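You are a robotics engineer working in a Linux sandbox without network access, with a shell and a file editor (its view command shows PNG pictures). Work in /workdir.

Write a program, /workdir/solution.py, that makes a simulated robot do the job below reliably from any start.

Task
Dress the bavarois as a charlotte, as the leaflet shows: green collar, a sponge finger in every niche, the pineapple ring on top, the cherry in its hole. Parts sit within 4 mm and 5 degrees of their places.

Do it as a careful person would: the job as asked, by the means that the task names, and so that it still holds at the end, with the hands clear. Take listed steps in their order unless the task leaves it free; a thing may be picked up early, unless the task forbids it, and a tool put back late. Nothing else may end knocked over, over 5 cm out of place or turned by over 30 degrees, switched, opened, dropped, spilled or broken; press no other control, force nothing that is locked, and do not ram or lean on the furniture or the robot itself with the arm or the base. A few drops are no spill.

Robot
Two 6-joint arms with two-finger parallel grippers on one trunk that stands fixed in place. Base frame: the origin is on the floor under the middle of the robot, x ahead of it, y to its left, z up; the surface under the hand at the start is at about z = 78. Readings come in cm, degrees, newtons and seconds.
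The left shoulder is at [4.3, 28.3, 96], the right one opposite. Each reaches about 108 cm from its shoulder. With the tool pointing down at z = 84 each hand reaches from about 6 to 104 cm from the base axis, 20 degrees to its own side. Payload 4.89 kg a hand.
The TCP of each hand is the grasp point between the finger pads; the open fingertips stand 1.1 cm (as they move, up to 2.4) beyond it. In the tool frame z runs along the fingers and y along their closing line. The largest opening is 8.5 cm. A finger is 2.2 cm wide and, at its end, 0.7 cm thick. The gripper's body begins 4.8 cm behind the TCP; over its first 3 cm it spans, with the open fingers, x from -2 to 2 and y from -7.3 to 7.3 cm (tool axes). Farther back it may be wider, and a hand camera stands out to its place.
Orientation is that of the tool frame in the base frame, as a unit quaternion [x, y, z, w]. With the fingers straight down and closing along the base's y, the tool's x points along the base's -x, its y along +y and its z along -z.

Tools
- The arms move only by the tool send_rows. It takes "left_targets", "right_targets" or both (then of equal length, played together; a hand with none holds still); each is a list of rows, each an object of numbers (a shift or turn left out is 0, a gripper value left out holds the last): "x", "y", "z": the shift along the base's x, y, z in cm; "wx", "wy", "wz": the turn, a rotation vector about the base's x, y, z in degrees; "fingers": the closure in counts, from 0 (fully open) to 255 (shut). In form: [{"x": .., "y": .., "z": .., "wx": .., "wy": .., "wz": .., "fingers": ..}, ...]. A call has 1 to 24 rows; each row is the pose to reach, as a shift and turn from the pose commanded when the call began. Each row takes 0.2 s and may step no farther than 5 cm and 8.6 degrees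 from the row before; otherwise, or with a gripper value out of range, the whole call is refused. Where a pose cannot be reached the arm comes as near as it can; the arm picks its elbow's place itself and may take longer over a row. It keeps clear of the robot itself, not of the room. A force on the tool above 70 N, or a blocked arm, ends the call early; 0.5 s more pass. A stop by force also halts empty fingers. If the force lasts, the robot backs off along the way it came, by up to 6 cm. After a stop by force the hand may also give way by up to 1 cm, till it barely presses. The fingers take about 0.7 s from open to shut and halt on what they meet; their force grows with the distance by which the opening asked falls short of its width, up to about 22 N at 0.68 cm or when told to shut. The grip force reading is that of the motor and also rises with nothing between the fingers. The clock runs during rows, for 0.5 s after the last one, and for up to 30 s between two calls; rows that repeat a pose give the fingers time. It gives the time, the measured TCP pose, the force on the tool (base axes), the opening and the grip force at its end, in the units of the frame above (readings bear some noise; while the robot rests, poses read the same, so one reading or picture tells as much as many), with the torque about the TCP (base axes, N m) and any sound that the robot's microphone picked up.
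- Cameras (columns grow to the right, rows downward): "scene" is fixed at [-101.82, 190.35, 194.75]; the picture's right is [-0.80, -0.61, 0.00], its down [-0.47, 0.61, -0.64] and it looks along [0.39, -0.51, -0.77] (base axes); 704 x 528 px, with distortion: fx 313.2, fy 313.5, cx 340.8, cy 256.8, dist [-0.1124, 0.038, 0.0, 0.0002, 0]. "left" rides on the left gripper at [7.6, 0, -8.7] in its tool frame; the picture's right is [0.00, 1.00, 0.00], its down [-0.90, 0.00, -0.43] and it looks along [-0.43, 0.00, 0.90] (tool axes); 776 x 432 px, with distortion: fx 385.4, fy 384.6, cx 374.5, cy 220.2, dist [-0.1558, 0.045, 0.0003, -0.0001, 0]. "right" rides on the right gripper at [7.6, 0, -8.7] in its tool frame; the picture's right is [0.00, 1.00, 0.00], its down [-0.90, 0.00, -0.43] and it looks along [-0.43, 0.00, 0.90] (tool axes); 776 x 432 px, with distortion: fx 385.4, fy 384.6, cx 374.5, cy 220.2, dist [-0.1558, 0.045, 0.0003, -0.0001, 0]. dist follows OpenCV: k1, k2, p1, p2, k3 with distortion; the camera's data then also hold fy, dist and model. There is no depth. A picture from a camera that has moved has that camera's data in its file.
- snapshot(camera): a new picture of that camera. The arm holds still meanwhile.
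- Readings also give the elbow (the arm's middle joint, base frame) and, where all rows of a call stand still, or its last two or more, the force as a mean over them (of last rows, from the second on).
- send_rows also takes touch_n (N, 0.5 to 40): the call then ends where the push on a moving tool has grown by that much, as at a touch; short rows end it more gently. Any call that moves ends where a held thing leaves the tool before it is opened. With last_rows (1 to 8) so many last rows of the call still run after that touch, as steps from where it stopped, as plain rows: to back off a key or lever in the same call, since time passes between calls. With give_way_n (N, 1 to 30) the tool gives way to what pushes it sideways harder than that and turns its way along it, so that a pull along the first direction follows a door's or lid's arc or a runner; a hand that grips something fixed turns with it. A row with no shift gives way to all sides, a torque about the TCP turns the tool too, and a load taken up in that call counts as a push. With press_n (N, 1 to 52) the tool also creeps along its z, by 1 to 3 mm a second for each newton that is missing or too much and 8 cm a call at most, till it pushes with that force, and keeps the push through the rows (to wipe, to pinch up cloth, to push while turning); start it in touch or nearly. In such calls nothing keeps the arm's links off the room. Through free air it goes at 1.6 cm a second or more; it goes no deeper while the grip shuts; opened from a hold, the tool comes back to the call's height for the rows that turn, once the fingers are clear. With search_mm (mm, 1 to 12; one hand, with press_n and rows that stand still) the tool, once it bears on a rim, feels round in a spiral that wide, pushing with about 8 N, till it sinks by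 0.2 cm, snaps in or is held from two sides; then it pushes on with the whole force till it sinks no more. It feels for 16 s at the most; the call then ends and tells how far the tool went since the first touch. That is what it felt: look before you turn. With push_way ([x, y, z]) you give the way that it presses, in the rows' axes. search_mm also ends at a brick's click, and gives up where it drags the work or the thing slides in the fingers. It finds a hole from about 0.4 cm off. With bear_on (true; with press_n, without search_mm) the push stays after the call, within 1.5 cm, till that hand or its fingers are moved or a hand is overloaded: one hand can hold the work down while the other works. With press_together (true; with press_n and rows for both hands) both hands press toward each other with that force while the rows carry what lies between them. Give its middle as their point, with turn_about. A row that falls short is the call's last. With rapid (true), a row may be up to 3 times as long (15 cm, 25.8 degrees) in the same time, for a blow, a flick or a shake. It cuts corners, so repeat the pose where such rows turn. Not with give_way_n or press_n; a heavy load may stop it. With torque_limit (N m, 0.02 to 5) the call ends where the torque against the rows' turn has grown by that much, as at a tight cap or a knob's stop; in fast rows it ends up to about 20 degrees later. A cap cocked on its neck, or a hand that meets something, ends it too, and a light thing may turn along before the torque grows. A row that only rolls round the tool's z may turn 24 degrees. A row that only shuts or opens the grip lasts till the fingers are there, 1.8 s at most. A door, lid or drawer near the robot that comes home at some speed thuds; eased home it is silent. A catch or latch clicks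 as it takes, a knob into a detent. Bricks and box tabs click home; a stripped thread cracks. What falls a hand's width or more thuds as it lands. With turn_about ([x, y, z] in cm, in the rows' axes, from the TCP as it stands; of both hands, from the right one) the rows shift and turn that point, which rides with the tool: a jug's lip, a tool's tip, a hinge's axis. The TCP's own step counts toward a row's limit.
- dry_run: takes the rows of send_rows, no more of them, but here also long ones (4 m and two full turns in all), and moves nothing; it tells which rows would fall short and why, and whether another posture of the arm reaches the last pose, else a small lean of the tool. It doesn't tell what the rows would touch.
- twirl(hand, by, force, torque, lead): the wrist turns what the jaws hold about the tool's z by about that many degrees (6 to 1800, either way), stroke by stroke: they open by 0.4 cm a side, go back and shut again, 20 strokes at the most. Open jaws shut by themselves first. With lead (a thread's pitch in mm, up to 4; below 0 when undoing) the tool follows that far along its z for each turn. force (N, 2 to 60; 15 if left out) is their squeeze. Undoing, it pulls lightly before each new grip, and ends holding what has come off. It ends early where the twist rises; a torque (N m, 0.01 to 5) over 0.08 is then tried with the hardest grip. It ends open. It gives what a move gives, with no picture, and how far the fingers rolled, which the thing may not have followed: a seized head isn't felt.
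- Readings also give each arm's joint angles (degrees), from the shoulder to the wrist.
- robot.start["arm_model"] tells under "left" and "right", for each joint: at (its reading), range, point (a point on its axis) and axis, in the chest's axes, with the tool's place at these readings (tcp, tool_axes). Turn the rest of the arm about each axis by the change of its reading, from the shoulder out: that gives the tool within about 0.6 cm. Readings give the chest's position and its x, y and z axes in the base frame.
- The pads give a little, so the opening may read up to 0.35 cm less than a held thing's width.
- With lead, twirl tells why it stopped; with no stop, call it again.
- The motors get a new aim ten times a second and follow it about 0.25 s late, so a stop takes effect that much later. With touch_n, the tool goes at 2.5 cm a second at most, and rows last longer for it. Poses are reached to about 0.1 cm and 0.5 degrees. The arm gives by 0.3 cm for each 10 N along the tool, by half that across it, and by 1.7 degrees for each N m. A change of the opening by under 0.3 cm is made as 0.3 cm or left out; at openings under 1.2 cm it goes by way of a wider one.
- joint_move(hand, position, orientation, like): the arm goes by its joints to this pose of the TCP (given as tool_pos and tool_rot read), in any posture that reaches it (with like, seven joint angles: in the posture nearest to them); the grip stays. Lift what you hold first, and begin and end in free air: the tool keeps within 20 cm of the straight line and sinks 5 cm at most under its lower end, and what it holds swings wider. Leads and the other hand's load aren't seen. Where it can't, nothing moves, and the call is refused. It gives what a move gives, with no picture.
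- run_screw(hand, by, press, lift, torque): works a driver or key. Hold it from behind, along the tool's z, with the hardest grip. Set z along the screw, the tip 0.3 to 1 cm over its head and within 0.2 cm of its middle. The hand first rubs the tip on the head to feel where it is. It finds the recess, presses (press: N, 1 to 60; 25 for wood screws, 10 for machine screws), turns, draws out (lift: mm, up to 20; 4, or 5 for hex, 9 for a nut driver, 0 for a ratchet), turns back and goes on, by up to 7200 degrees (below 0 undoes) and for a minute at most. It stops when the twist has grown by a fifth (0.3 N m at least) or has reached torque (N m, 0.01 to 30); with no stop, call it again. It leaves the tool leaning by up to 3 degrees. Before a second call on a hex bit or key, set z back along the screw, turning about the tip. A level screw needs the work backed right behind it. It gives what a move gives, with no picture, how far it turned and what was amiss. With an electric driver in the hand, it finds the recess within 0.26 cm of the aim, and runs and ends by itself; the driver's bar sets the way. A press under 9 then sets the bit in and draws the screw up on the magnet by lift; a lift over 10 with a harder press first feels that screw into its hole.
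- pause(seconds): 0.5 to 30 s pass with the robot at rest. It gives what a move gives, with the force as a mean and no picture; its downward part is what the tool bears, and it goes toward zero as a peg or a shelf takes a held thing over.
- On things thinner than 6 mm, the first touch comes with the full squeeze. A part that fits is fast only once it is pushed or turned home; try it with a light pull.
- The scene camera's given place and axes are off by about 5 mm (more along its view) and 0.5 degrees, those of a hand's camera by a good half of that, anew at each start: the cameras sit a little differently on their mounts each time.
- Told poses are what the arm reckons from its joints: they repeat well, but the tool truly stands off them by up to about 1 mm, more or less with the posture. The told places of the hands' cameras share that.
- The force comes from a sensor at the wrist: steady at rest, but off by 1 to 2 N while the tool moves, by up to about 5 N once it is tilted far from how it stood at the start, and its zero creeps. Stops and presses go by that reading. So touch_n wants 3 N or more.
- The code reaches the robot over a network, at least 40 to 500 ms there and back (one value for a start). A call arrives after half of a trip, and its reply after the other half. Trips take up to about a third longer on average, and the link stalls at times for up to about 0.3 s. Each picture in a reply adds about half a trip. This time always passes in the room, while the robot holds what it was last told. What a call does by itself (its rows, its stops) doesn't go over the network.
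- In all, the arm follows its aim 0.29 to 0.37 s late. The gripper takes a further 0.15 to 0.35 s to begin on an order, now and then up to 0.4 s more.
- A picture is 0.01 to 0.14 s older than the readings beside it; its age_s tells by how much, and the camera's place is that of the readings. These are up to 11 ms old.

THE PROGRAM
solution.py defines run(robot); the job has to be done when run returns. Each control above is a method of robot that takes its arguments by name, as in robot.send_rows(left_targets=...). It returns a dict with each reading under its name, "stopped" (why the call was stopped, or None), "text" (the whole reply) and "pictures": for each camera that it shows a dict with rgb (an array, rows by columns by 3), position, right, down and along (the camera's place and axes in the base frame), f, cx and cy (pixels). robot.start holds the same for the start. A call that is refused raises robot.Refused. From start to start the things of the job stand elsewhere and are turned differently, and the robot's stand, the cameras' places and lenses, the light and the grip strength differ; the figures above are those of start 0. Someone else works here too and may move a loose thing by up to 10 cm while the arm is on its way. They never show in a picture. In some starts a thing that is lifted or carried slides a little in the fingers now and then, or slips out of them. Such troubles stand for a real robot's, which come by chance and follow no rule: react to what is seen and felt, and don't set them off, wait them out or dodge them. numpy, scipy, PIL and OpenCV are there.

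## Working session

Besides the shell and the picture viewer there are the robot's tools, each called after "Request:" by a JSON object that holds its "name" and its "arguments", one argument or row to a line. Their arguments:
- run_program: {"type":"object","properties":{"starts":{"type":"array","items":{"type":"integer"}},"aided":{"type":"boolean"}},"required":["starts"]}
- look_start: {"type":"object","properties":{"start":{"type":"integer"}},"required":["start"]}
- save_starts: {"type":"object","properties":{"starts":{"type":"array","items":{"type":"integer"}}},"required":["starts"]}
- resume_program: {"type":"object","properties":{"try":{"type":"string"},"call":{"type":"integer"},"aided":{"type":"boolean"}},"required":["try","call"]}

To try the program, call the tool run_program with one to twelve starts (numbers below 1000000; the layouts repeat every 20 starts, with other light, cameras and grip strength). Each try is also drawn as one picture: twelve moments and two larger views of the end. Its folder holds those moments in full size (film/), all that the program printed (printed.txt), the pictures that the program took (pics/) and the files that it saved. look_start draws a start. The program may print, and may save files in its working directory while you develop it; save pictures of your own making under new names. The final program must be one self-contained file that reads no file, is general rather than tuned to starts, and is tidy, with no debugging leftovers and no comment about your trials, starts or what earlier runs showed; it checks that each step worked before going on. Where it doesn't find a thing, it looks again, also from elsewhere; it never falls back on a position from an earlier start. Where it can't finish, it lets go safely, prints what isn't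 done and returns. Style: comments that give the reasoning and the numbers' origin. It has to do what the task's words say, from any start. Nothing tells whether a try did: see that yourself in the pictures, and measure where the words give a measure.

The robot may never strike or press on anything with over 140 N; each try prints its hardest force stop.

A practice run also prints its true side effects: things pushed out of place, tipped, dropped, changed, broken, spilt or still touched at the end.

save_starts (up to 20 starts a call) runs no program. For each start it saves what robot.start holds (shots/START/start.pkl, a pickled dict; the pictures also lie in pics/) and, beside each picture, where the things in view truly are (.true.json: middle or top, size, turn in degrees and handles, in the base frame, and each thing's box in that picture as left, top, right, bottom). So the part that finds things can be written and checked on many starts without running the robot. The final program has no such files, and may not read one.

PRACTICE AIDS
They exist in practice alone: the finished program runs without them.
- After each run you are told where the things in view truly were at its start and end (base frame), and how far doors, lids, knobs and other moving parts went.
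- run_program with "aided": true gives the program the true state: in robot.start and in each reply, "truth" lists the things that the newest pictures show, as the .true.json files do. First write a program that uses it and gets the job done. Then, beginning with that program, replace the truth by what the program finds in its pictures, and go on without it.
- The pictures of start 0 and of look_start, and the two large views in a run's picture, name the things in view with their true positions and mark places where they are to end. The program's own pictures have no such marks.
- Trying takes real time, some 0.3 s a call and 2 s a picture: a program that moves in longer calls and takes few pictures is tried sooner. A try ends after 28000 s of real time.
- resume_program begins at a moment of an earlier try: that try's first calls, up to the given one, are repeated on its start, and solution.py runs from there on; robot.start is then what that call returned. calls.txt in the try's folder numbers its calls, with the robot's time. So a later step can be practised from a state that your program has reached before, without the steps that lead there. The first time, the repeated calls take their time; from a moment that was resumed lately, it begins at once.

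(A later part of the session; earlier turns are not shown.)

View /workdir/m1.png

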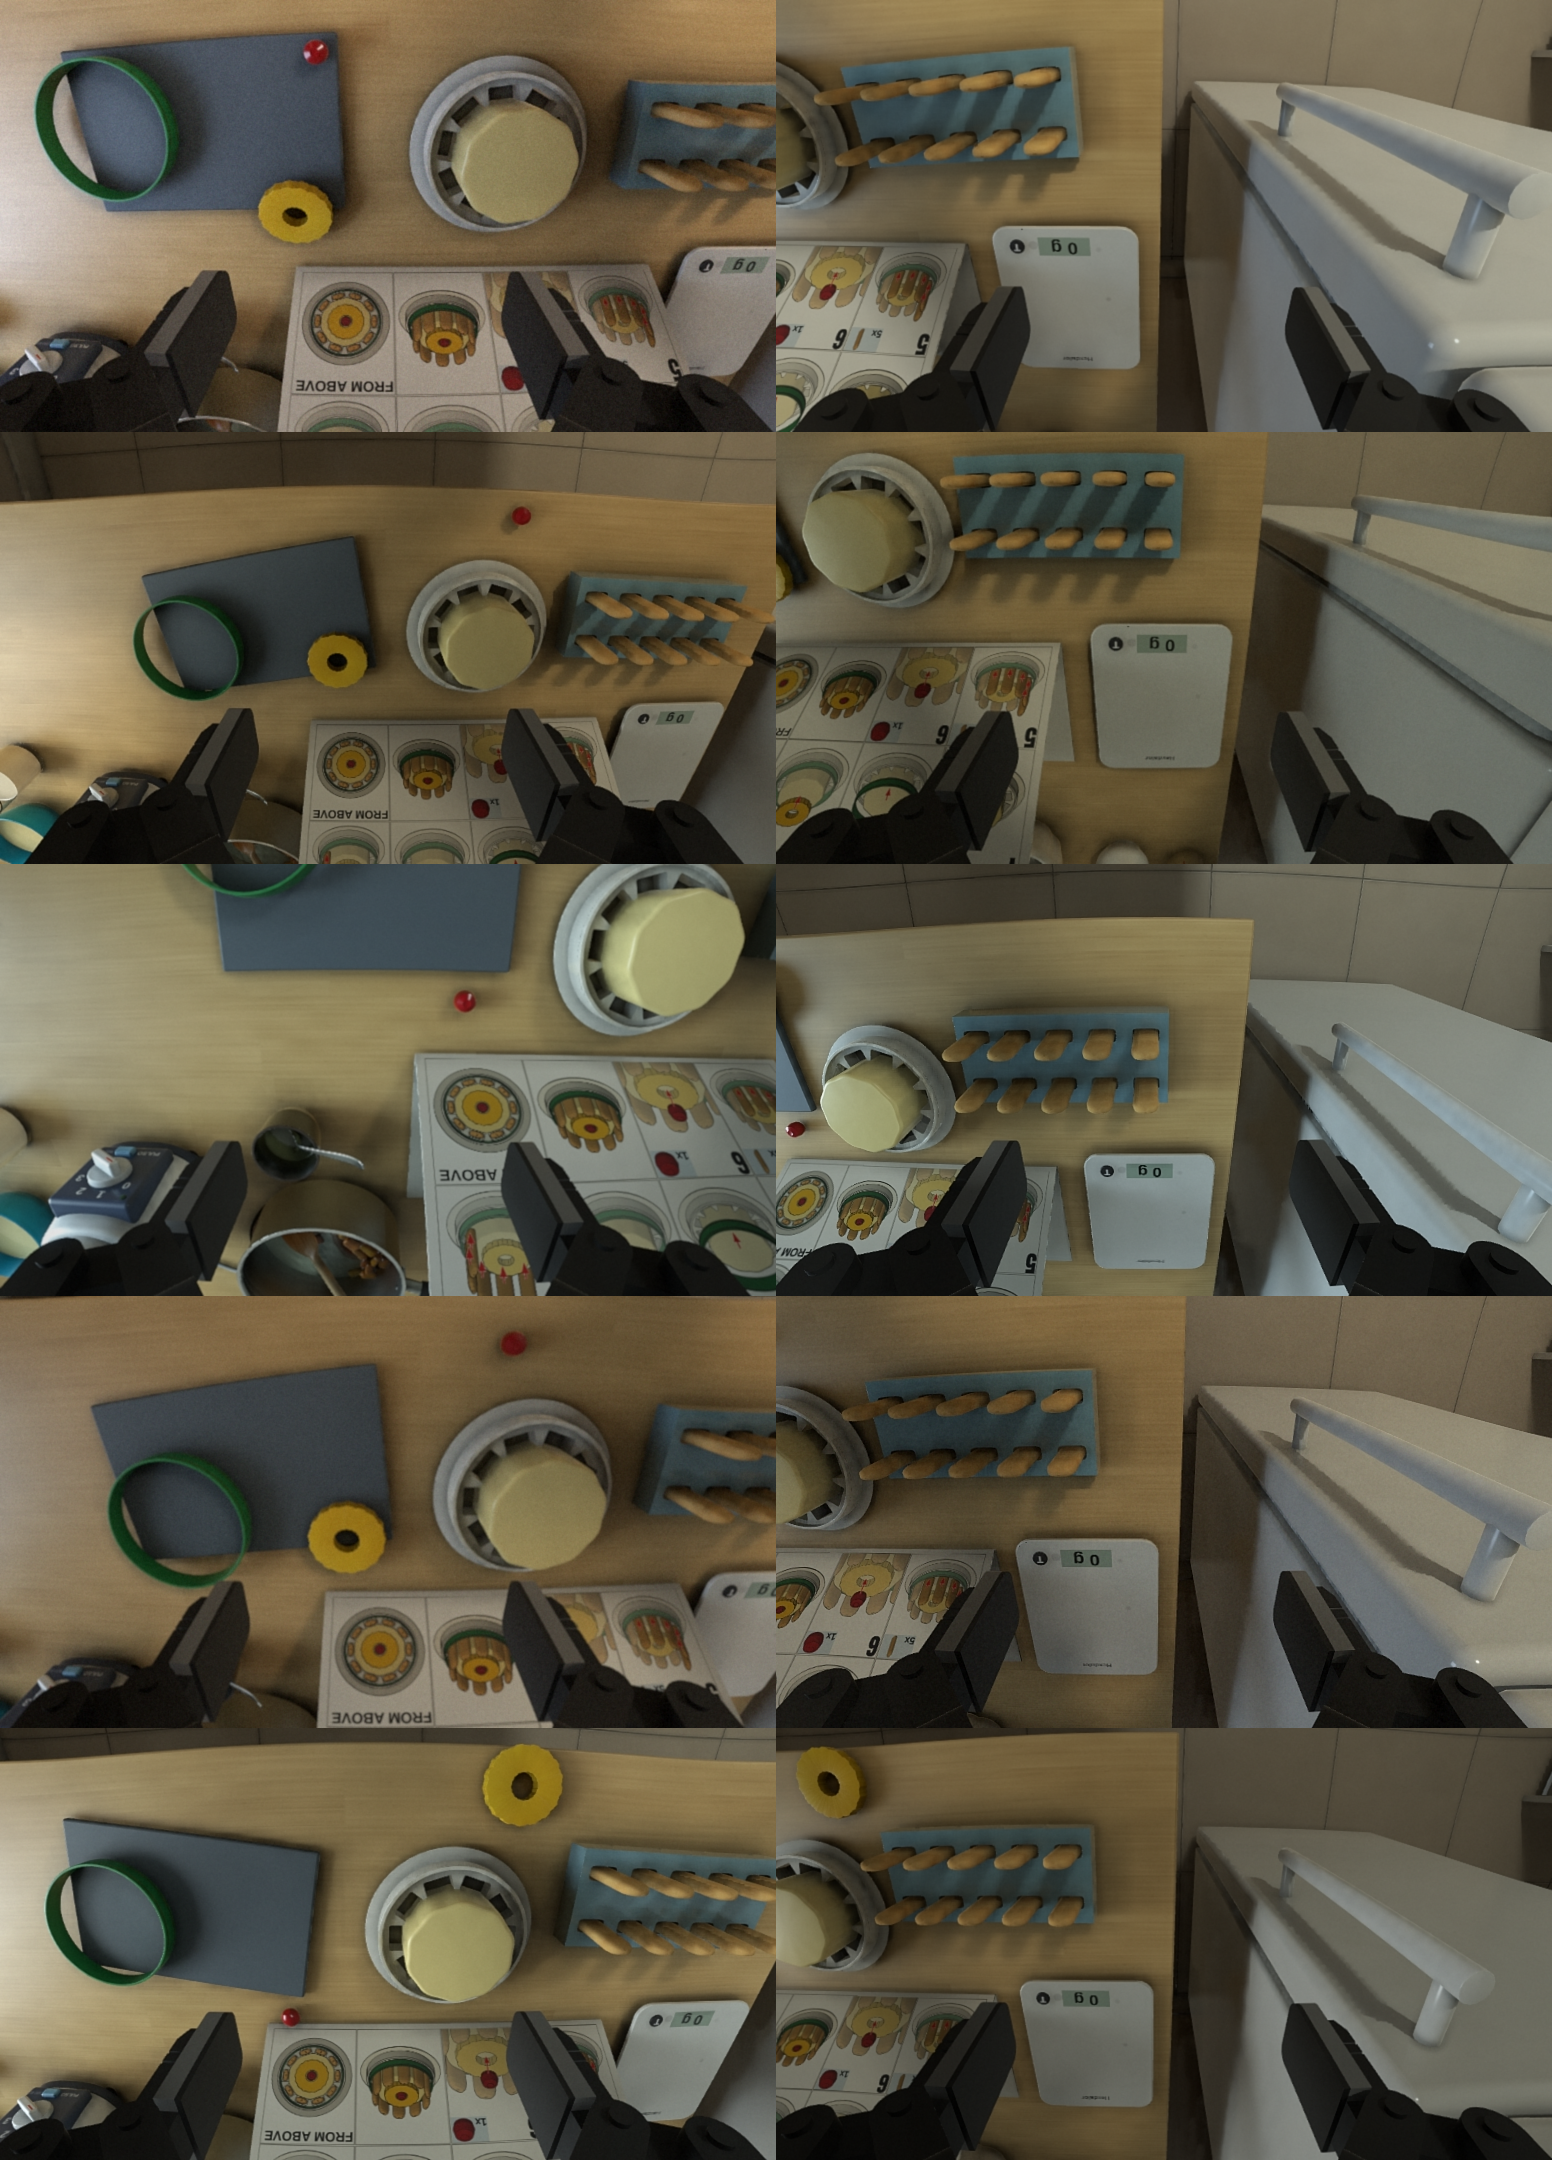

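```bash
cd /workdir; cat > lib0.py <<'E'
import numpy as np, cv2, pickle, time
from scipy.spatial.transform import Rotation as Rot
DOWN=Rot.from_quat([0,1,0,0])
def ori(yaw=0,pitch=0,roll=0):
    return Rot.from_euler('z',yaw,degrees=True)*Rot.from_euler('y',-pitch,degrees=True)*Rot.from_euler('x',roll,degrees=True)*DOWN
class H:
    def __init__(s,robot):
        s.r=robot; s.last=robot.start; s.n=0
    def pose(s,h):
        return np.array(s.last[h+'_tool_pos']),Rot.from_quat(s.last[h+'_tool_rot'])
    def go(s,h,p=None,R=None,f=None,step=4,astep=8,hold=0,**kw):
        p0,R0=s.pose(h)
        p=p0 if p is None else np.array(p,float); R=R0 if R is None else R
        d=p-p0; w=(R*R0.inv()).as_rotvec(degrees=True)
        n=int(max(1,np.ceil(np.linalg.norm(d)/step),np.ceil(np.linalg.norm(w)/astep)))
        if n+hold>24:
            s.go(h,p0+d/2,Rot.from_rotvec(w/2,degrees=True)*R0,f,step,astep,0,**kw)
            if s.last['stopped']: return s.last
            return s.go(h,p,R,f,step,astep,hold,**kw)
        rows=[]
        for i in list(range(1,n+1))+[n]*hold:
            a=i/n
            row=dict(zip(('x','y','z','wx','wy','wz'),map(float,np.r_[d*a,w*a])))
            if f is not None: row['fingers']=f
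            rows.append(row)
        t=time.time()
        s.last=s.r.send_rows(**{h+'_targets':rows},**kw)
        L=s.last
        print('go',h,np.round(p,2),'->',L[h+'_tool_pos'],'rot err',np.round((Rot.from_quat(L[h+'_tool_rot'])*R.inv()).as_rotvec(degrees=True),2),'F',L[h+'_force'],'M',L[h+'_moment'],'w',L[h+'_width'],L[h+'_finger_force'],L['stopped'],'t',L['time_s'],list(L.get('pictures',{})))
        return s.last
    def snap(s,h,name=None):
        r=s.r.snapshot(camera=h)
        s.n+=1
        pickle.dump(r,open(f'snap_{name or s.n}.pkl','wb'))
        return r
E
cat > ex1.py <<'E'
def run(robot):
    h=H(robot)
    h.go('left',[45,28,108])
    print(h.last['text']); print(h.last.keys())
    h.go('right',[56,-7,108],ori(0,35))
    r=h.snap('right'); print(r['text']); print(r.keys())
    h.go('right',[64,-15,103],ori(0,40)); h.snap('right')
    h.go('right',[64,3,103],ori(0,40)); h.snap('right')
    h.go('right',[65.2,-5.4,97],ori(0,0)); h.snap('right')
    h.go('right',[65.2,-5.4,91],ori(0,0)); h.snap('right')
    h.go('right',[66,-5.4,95],ori(0,-25)); h.snap('right')
    h.go('right',[50,-5.4,92],ori(0,20)); h.snap('right')
    h.go('right',[52,-5.4,86],ori(0,30)); h.snap('right')
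    h.go('right',[55,-20,100],ori(0,0),f=255); h.snap('right')
    for f in (230,200,170,128,64):
        h.go('right',f=f)
E
cat lib0.py ex1.py > solution.py
```

```text
(no output)
```

Request:
{"name": "run_program", "arguments": {
  "starts": [0],
  "aided": true
}}

```text
start 0: the program ran to its end; ended at 26 s after 24 calls; force stops 0; side effects: none; picture: runs/002_start0/film.png
truly, at the start (base frame, cm): bavarois dish middle [65.2, -5.4, 81.4], turned -91.0 degrees; sponge finger middle [55.5, 27.1, 83.0], turned -82.0 degrees; sponge finger middle [56.2, 22.5, 83.0], turned -82.0 degrees; sponge finger middle [56.8, 18.0, 83.0], turned -82.0 degrees; sponge finger middle [57.5, 13.4, 83.0], turned -82.0 degrees; sponge finger middle [58.2, 8.9, 83.0], turned -82.0 degrees; sponge finger middle [61.1, 27.9, 83.0], turned -82.0 degrees; sponge finger middle [61.7, 23.4, 83.0], turned -82.0 degrees; sponge finger middle [62.4, 18.8, 83.0], turned -82.0 degrees; sponge finger middle [63.1, 14.2, 83.0], turned -82.0 degrees; sponge finger middle [63.7, 9.7, 83.0], turned -82.0 degrees; green collar middle [64.3, -43.1, 79.9], turned 75.0 degrees; pineapple ring middle [66.0, -22.6, 79.6], turned 84.0 degrees; cocktail cherry middle [49.1, -4.7, 79.0], turned 137.0 degrees; biscuit holder middle [59.6, 18.4, 79.5], turned -82.0 degrees; garnish board middle [60.0, -32.9, 78.5], turned -95.0 degrees
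truly, at the end (base frame, cm): bavarois dish middle [65.2, -5.4, 81.4], turned -91.0 degrees; sponge finger middle [55.5, 27.1, 83.0], turned -82.0 degrees; sponge finger middle [56.2, 22.5, 83.0], turned -82.0 degrees; sponge finger middle [56.8, 18.0, 83.0], turned -82.0 degrees; sponge finger middle [57.5, 13.4, 83.0], turned -82.0 degrees; sponge finger middle [58.2, 8.9, 83.0], turned -82.0 degrees; sponge finger middle [61.1, 27.9, 83.0], turned -82.0 degrees; sponge finger middle [61.7, 23.4, 83.0], turned -82.0 degrees; sponge finger middle [62.4, 18.8, 83.0], turned -82.0 degrees; sponge finger middle [63.1, 14.2, 83.0], turned -82.0 degrees; sponge finger middle [63.7, 9.7, 83.0], turned -82.0 degrees; green collar middle [64.3, -43.1, 79.9], turned 75.0 degrees; pineapple ring middle [66.0, -22.6, 79.6], turned 84.0 degrees; cocktail cherry middle [49.1, -4.7, 79.0], turned 137.0 degrees; garnish board middle [60.0, -32.9, 78.5], turned -95.0 degrees; biscuit holder middle [59.6, 18.4, 79.5], turned -82.0 degrees
.0]]
dict_keys(['stopped', 'text', 'time_s', 'left_tool_pos', 'left_tool_rot', 'left_force', 'left_moment', 'left_width', 'left_finger_force', 'left_joint angles', 'left_elbow', 'right_tool_pos', 'right_tool_rot', 'right_force', 'right_moment', 'right_width', 'right_finger_force', 'right_joint angles', 'right_elbow', "left joints allow a turn about the tool's z of", 'chest position', 'chest axes', 'truth', 'pictures'])
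go right [ 56.  -7. 108.] -> [56.05, -7.05, 108.07] rot err [ 0.07 -0.02 -0.22] F [0.5, 0.4, 1.7] M [-0.01, 0.19, -0.02] w 8.52 0.0 None t 3.2 []
taken
dict_keys(['stopped', 'text', 'taken', 'truth', 'pictures'])
go right [ 64. -15. 103.] -> [63.95, -14.98, 102.95] rot err [0.07 0.01 0.15] F [1.0, 0.3, 1.6] M [-0.04, 0.27, -0.01] w 8.52 0.0 None t 4.9 []
go right [ 64.   3. 103.] -> [64.02, 2.98, 102.98] rot err [-0.04  0.01  0.11] F [0.4, 0.4, 1.4] M [-0.02, 0.17, -0.02] w 8.52 0.0 None t 6.9 []
go right [65.2 -5.4 97. ] -> [65.18, -5.44, 96.98] rot err [ 0.11 -0.11  0.  ] F [0.5, 0.2, 0.5] M [-0.04, 0.1, 0.0] w 8.52 0.1 None t 8.8 []
go right [65.2 -5.4 91. ] -> [65.17, -5.37, 91.03] rot err [0. 0. 0.] F [0.0, 0.7, 0.3] M [-0.09, 0.0, 0.01] w 8.52 0.0 None t 10.2 []
go right [66.  -5.4 95. ] -> [66.04, -5.38, 95.0] rot err [-0.22 -0.29  0.05] F [0.1, 0.7, -1.7] M [-0.09, 0.08, 0.02] w 8.52 0.1 None t 12.0 []
go right [50.  -5.4 92. ] -> [49.99, -5.45, 92.03] rot err [-0.02  0.55  0.11] F [0.8, 0.5, 1.2] M [-0.04, 0.18, -0.02] w 8.52 0.0 None t 14.3 []
go right [52.  -5.4 86. ] -> [52.0, -5.34, 85.98] rot err [-0.14 -0.13  0.08] F [0.0, 0.3, 1.4] M [-0.03, 0.12, 0.01] w 8.52 0.2 None t 15.6 []
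go right [ 55. -20. 100.] -> [54.96, -20.02, 100.02] rot err [ 0.34 -0.11 -0.11] F [0.3, 0.2, 0.3] M [-0.04, 0.05, 0.0] w 0.0 17.5 None t 17.8 []
go right [ 54.96 -20.02 100.02] -> [54.95, -20.01, 100.0] rot err [-0.11  0.   -0.  ] F [0.3, 0.7, 0.2] M [-0.1, 0.05, 0.0] w 0.8 0.0 None t 20.0 []
go right [ 54.95 -20.01 100.  ] -> [54.95, -20.01, 100.0] rot err [0. 0. 0.] F [0.3, 0.8, 0.3] M [-0.12, 0.05, 0.01] w 1.8 0.0 None t 21.4 []
go right [ 54.95 -20.01 100.  ] -> [54.95, -20.01, 100.0] rot err [0. 0. 0.] F [0.3, 0.8, 0.3] M [-0.11, 0.05, 0.0] w 2.81 0.0 None t 22.8 []
go right [ 54.95 -20.01 100.  ] -> [54.95, -20.01, 100.0] rot err [0. 0. 0.] F [0.3, 0.8, 0.3] M [-0.11, 0.05, 0.0] w 4.28 0.1 None t 24.4 []
go right [ 54.95 -20.01 100.  ] -> [54.95, -20.01, 100.0] rot err [0. 0. 0.] F [0.5, 0.6, 0.1] M [-0.08, 0.08, 0.0] w 6.39 0.0 None t 25.9 []
```

```bash
cd /workdir; ls -R runs | head -70; cat runs/002_start0/calls.txt | cut -c1-200 | head; head -30 runs/002_start0/printed.txt | cut -c1-300; ls
```

```text
runs:
002_start0

runs/002_start0:
calls.txt
film
film.png
pics
printed.txt
snap_1.pkl
snap_2.pkl
snap_3.pkl
snap_4.pkl
snap_5.pkl
snap_6.pkl
snap_7.pkl
snap_8.pkl
snap_9.pkl
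solution.py

runs/002_start0/film:
00_0s.png
01_0s.png
02_5s.png
03_5s.png
04_10s.png
05_10s.png
06_16s.png
07_16s.png
08_21s.png
09_21s.png
10_26s.png
11_26s.png

runs/002_start0/pics:
000_left.json
000_left.png
000_right.json
000_right.png
000_scene.json
000_scene.png
003_right.json
003_right.png
005_right.json
005_right.png
008_right.json
008_right.png
010_right.json
010_right.png
013_right.json
013_right.png
015_right.json
015_right.png
017_right.json
017_right.png
020_right.json
020_right.png
022_right.json
022_right.png
1 1.4 s send_rows
2 3.2 s send_rows
3 3.3 s snapshot
4 4.9 s send_rows
5 5.0 s snapshot
6 6.9 s send_rows
7 7.0 s snapshot
8 8.8 s send_rows
9 9.0 s snapshot
10 10.2 s send_rows
go left [ 45.  28. 108.] -> [44.97, 28.01, 107.99] rot err [-0.11 -0.11  0.  ] F [-0.1, -0.6, -0.1] M [0.12, -0.02, -0.02] w 8.52 0.0 None t 1.4 []
time_s: 1.4
left_tool_pos: [44.97, 28.01, 107.99]
left_tool_rot: [0.0, 1.0, -0.001, 0.001]
left_force: [-0.1, -0.6, -0.1]
left_moment: [0.12, -0.02, -0.02]
left_width: 8.52
left_finger_force: 0.0
left_joint angles: [0.8, -13.2, 0.0, 110.8, 97.7, 89.9, 0.8]
left_elbow: [-3.7, 41.4, 137.4]
right_tool_pos: [53.31, -17.05, 104.38]
right_tool_rot: [0.0, 1.0, 0.0, -0.001]
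right_force: [0.2, 0.3, -0.1]
right_moment: [-0.03, 0.03, 0.01]
right_width: 8.52
right_finger_force: 0.2
right_joint angles: [13.3, 5.2, 0.0, 99.2, 104.3, 90.0, 13.3]
right_elbow: [9.6, -40.4, 138.31]
left joints allow a turn about the tool's z of: [170.0, -170.0]
chest position: [-0.02, 0.01, 96.01]
chest axes: [[1.0, 0.0001, 0.0001], [-0.0001, 1.0, -0.0001], [-0.0001, 0.0001, 1.0]]
dict_keys(['stopped', 'text', 'time_s', 'left_tool_pos', 'left_tool_rot', 'left_force', 'left_moment', 'left_width', 'left_finger_force', 'left_joint angles', 'left_elbow', 'right_tool_pos', 'right_tool_rot', 'right_force', 'right_moment', 'right_width', 'right_finger_force', 'right_joint angles', '
go right [ 56.  -7. 108.] -> [56.05, -7.05, 108.07] rot err [ 0.07 -0.02 -0.22] F [0.5, 0.4, 1.7] M [-0.01, 0.19, -0.02] w 8.52 0.0 None t 3.2 []
taken
dict_keys(['stopped', 'text', 'taken', 'truth', 'pictures'])
go right [ 64. -15. 103.] -> [63.95, -14.98, 102.95] rot err [0.07 0.01 0.15] F [1.0, 0.3, 1.6] M [-0.04, 0.27, -0.01] w 8.52 0.0 None t 4.9 []
go right [ 64.   3. 103.] -> [64.02, 2.98, 102.98] rot err [-0.04  0.01  0.11] F [0.4, 0.4, 1.4] M [-0.02, 0.17, -0.02] w 8.52 0.0 None t 6.9 []
go right [65.2 -5.4 97. ] -> [65.18, -5.44, 96.98] rot err [ 0.11 -0.11  0.  ] F [0.5, 0.2, 0.5] M [-0.04, 0.1, 0.0] w 8.52 0.1 None t 8.8 []
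go right [65.2 -5.4 91. ] -> [65.17, -5.37, 91.03] rot err [0. 0. 0.] F [0.0, 0.7, 0.3] M [-0.09, 0.0, 0.01] w 8.52 0.0 None t 10.2 []
go right [66.  -5.4 95. ] -> [66.04, -5.38, 95.0] rot err [-0.22 -0.29  0.05] F [0.1, 0.7, -1.7] M [-0.09, 0.08, 0.02] w 8.52 0.1 None t 12.0 []
ex1.py
lib0.py
m0.png
m1.png
m2.png
m3.png
pics
runs
shots
solution.py
start0
tab.py
```

```bash
cd /workdir; cat > mont.py <<'E'
import sys,cv2,numpy as np
# mont.py out cols scale [r] files
out,cols,sc=sys.argv[1],int(sys.argv[2]),float(sys.argv[3])
fs=sys.argv[4:]; rot=False
if fs[0]=='r': rot=True; fs=fs[1:]
ims=[]
for f in fs:
    i=cv2.imread(f)
    if rot: i=i[::-1,::-1].copy()
    i=cv2.resize(i,None,fx=sc,fy=sc,interpolation=cv2.INTER_CUBIC if sc>1 else cv2.INTER_AREA)
    cv2.putText(i,'/'.join(f.split('/')[-3:]),(3,12),0,0.42,(255,255,0),1)
    ims.append(i)
H=max(i.shape[0] for i in ims);W=max(i.shape[1] for i in ims)
ims=[cv2.copyMakeBorder(i,0,H-i.shape[0],0,W-i.shape[1],0) for i in ims]
while len(ims)%cols: ims.append(np.zeros_like(ims[0]))
cv2.imwrite(out,np.vstack([np.hstack(ims[i:i+cols]) for i in range(0,len(ims),cols)]))
E
cd runs/002_start0/pics; python3 /workdir/mont.py /workdir/a.png 1 2 r 005_right.png 008_right.png;  python3 /workdir/mont.py /workdir/b.png 2 1.2 010_right.png 013_right.png 015_right.png 017_right.png 020_right.png 022_right.png
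```

```text
(no output)
```

View /workdir/a.png

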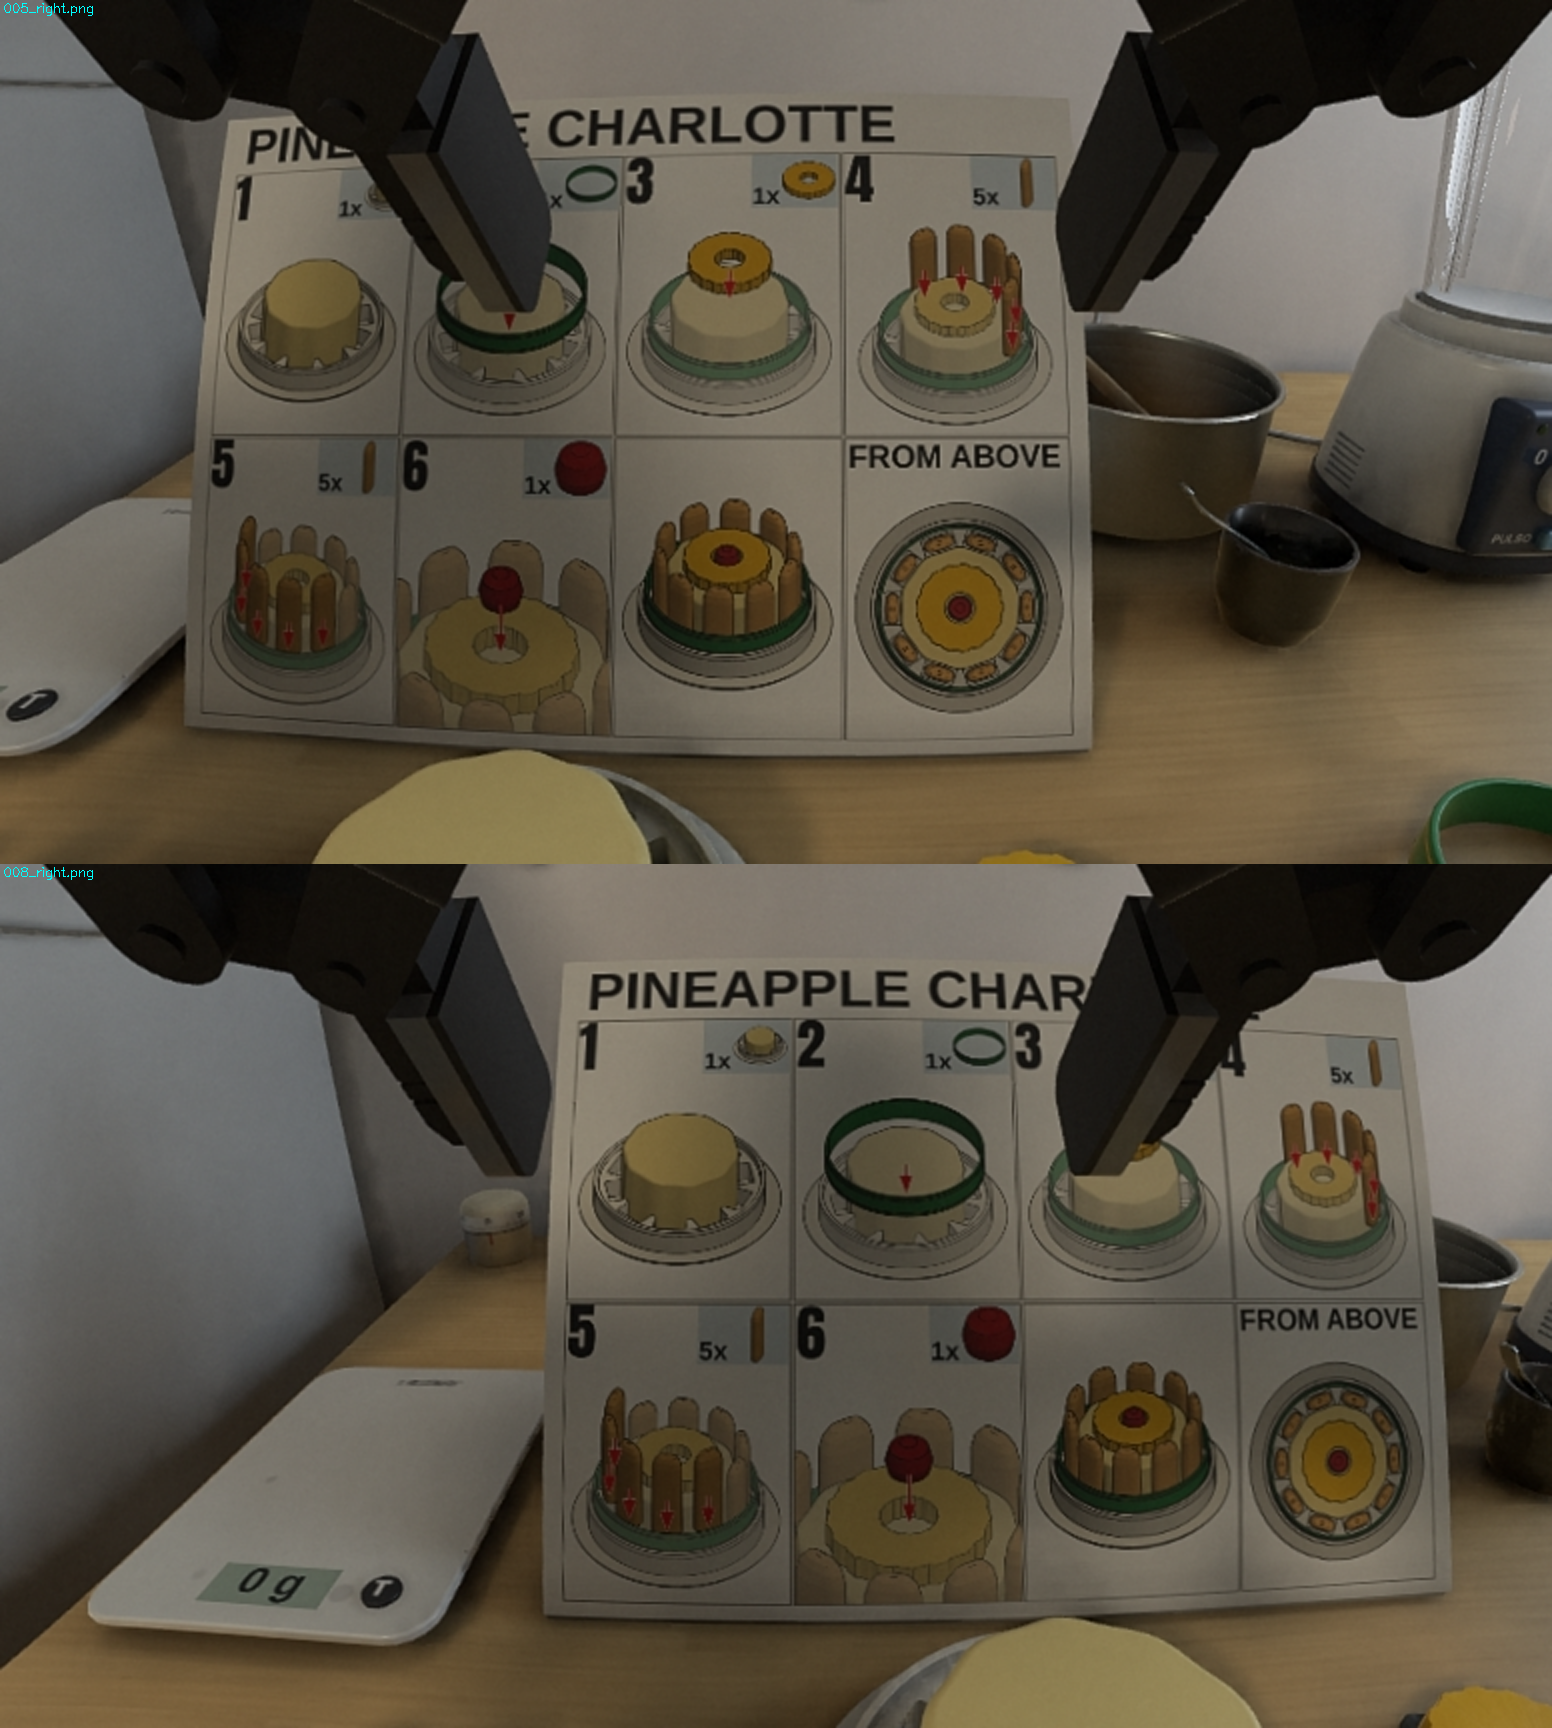

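View /workdir/b.png

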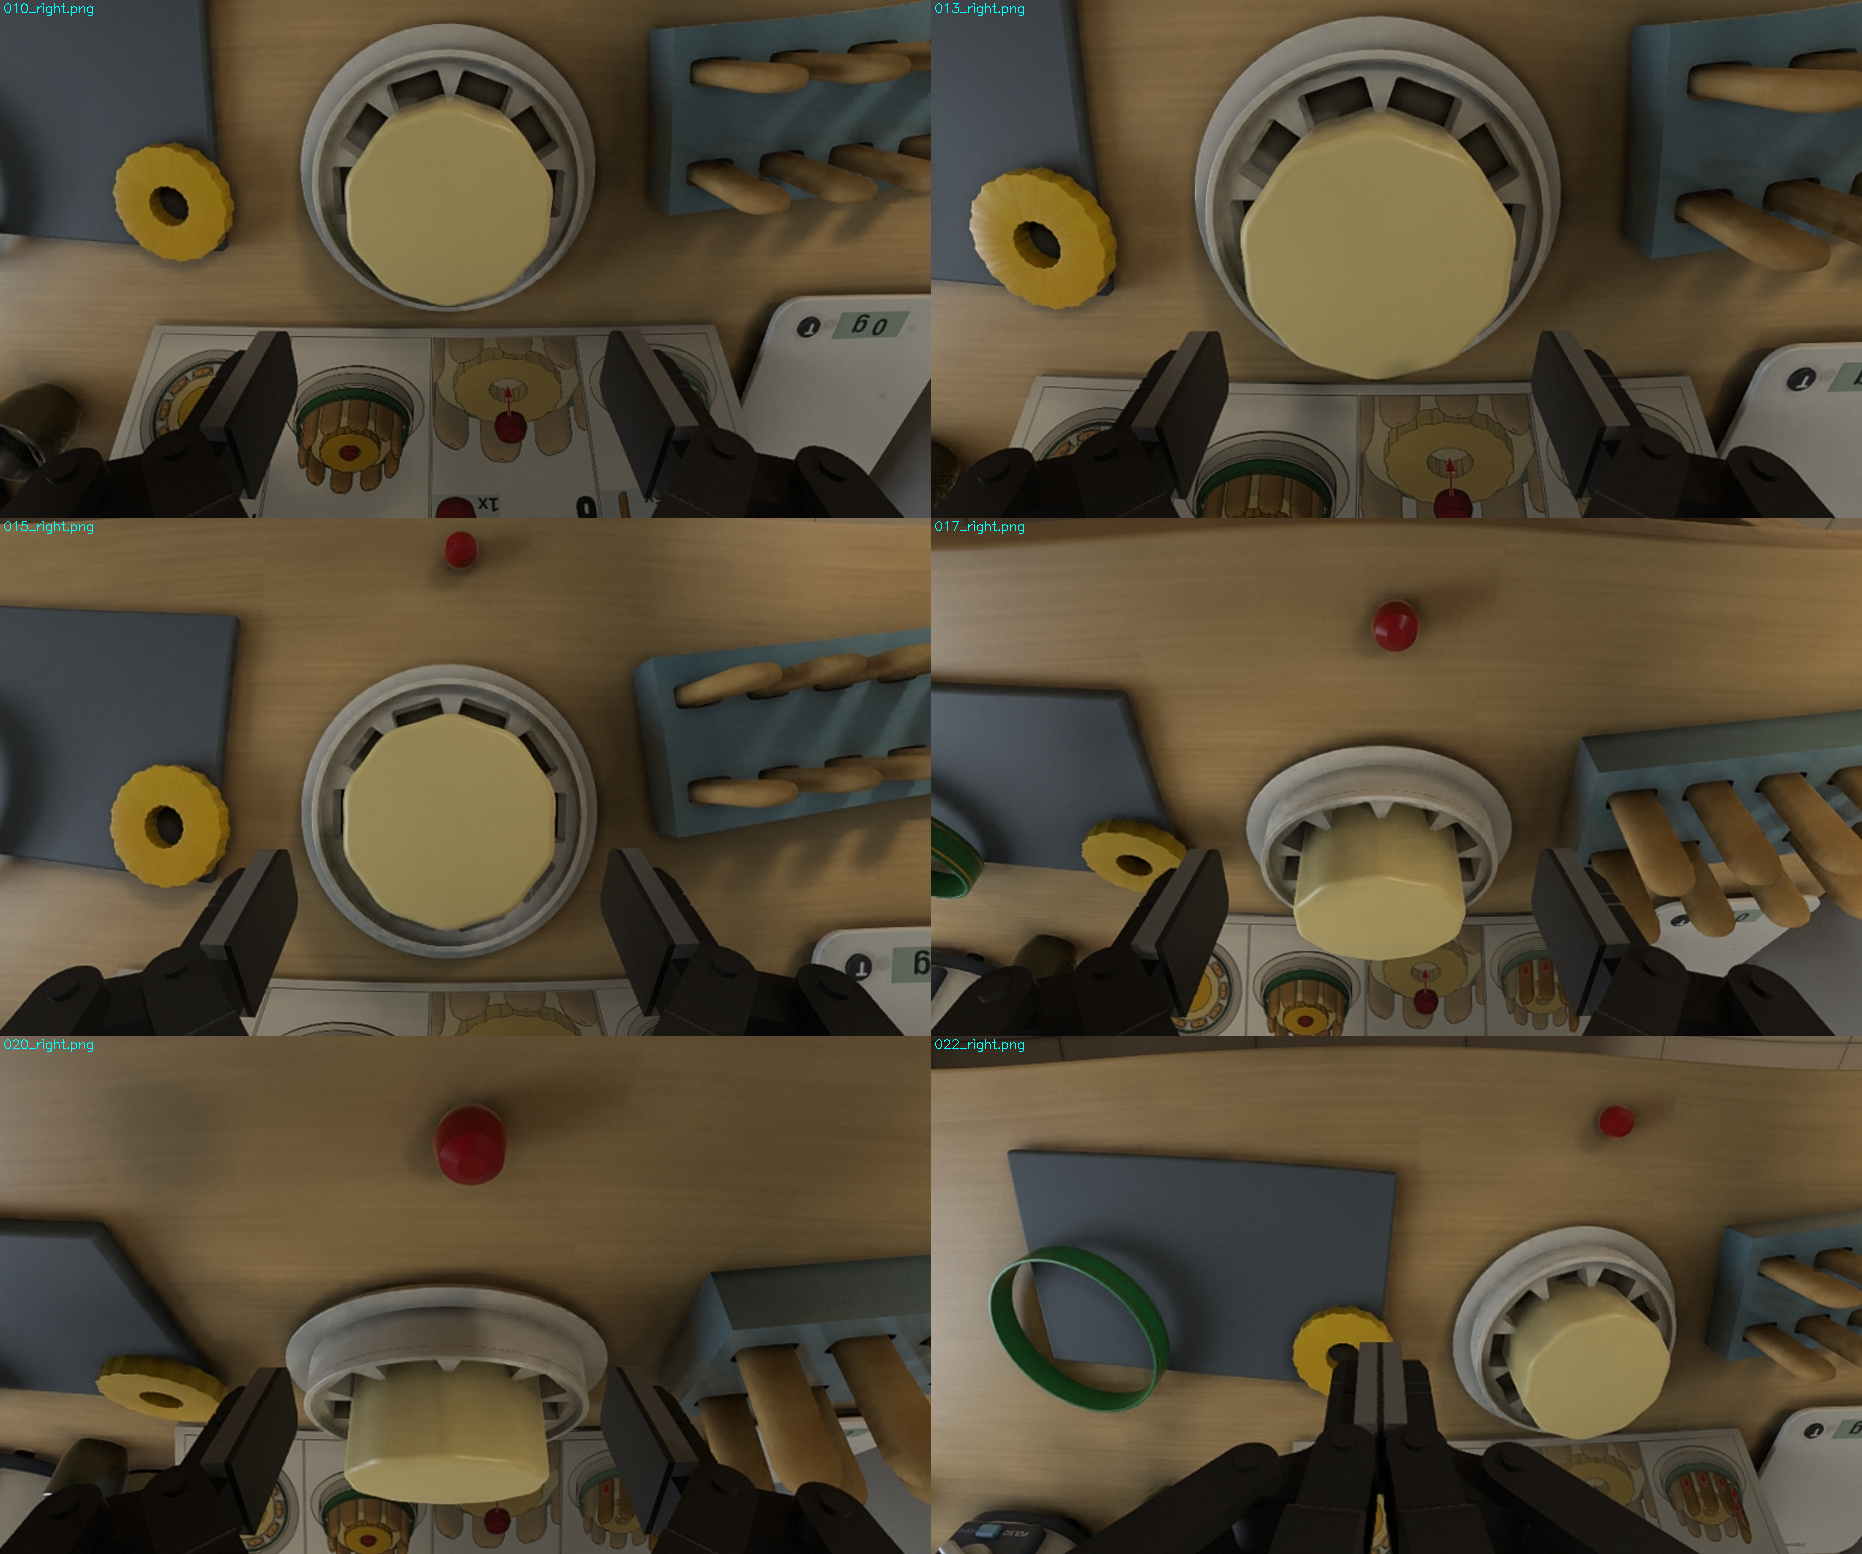

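View /workdir/runs/002_start0/film.png

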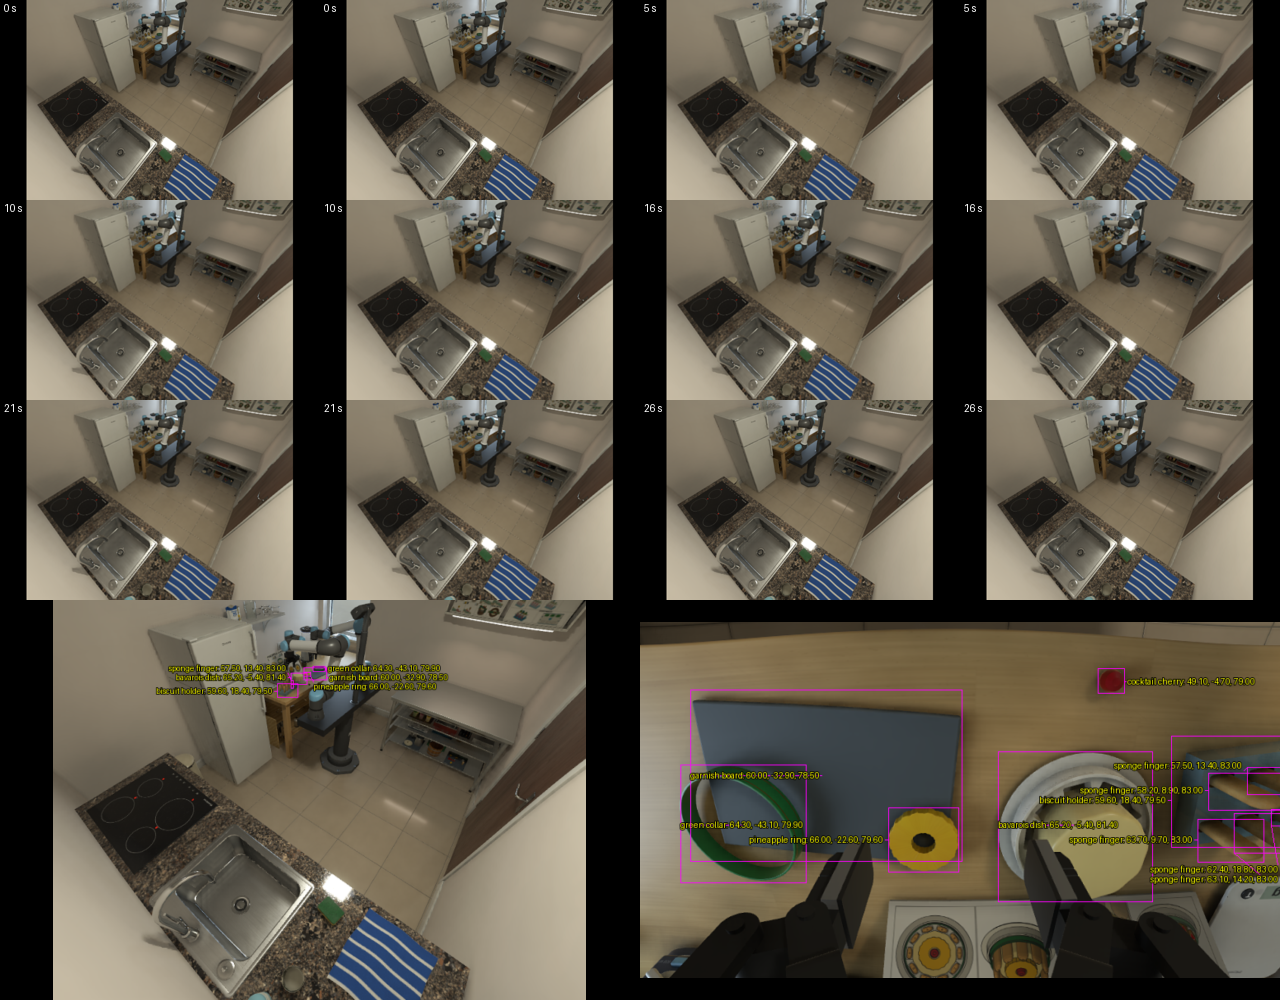

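```bash
cd /workdir; cat > ex2.py <<'E'
def truth(robot,name):
    return [t for t in robot.start['truth'] if t['name']==name]
def camlook(h,hand,target,dist,yaw,pitch,name):
    # aim the camera axis at the target
    R=ori(yaw,pitch)
    along=R.apply([-0.43,0,0.903]); off=R.apply([7.6,0,-8.7])
    p=np.array(target)-along*dist-off
    h.go(hand,p,R); r=h.snap(hand,name)
    r['state']={k:v for k,v in h.last.items() if k not in('pictures','truth')}
    pickle.dump(r,open(f'snap_{name}.pkl','wb'))
def run(robot):
    h=H(robot)
    D=np.array(truth(robot,'bavarois dish')[0]['centre'])
    h.go('left',[42,30,108])
    k=0
    for dist,yaw,pitch in [(26,0,-10),(26,45,-10),(26,90,-10),(20,90,0),(20,45,10),(19,0,0),(19,0,20),(20,-45,10),(20,-90,0),(26,-90,-10),(26,-45,-20),(34,0,-20)]:
        camlook(h,'right',D+[0,0,1],dist,yaw,pitch,f'dish{k}'); k+=1
    for nm,key,views in (('cherry','cocktail cherry',[(16,0,0),(14.5,0,-5),(16,0,30),(16,60,30),(16,-60,30)]),('ring','pineapple ring',[(20,0,-10),(16,0,0),(16,60,0),(16,-60,0),(16,0,25)]),('collar','green collar',[(26,0,-10),(20,0,0),(20,60,0),(20,-60,0),(20,0,25)])):
        P=np.array(truth(robot,key)[0]['centre'])
        h.go('right',[P[0],P[1],100],ori())
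        for k,(dist,yaw,pitch) in enumerate(views):
            camlook(h,'right',P,dist,yaw,pitch,f'{nm}{k}')
        h.go('right',[P[0],P[1],100],ori())
    h.go('right',[45,-35,108],ori())
    P=np.array(truth(robot,'biscuit holder')[0]['centre'])
    for k,(dist,yaw,pitch) in enumerate([(30,0,-10),(26,0,0),(26,0,25),(26,45,0),(26,90,0),(22,90,-10),(26,-45,0),(26,-90,0)]):
        camlook(h,'left',P+[0,0,4],dist,yaw,pitch,f'holder{k}')
    h.go('left',[45,20,108],ori())
    for k,(dist,yaw,pitch) in enumerate([(26,0,-10),(26,45,-10),(22,90,0),(20,0,0),(22,-90,0),(26,-45,-10)]):
        camlook(h,'left',D+[0,0,1],dist,yaw,pitch,f'ldish{k}')
E
cat lib0.py ex2.py > solution.py
```

```text
(no output)
```

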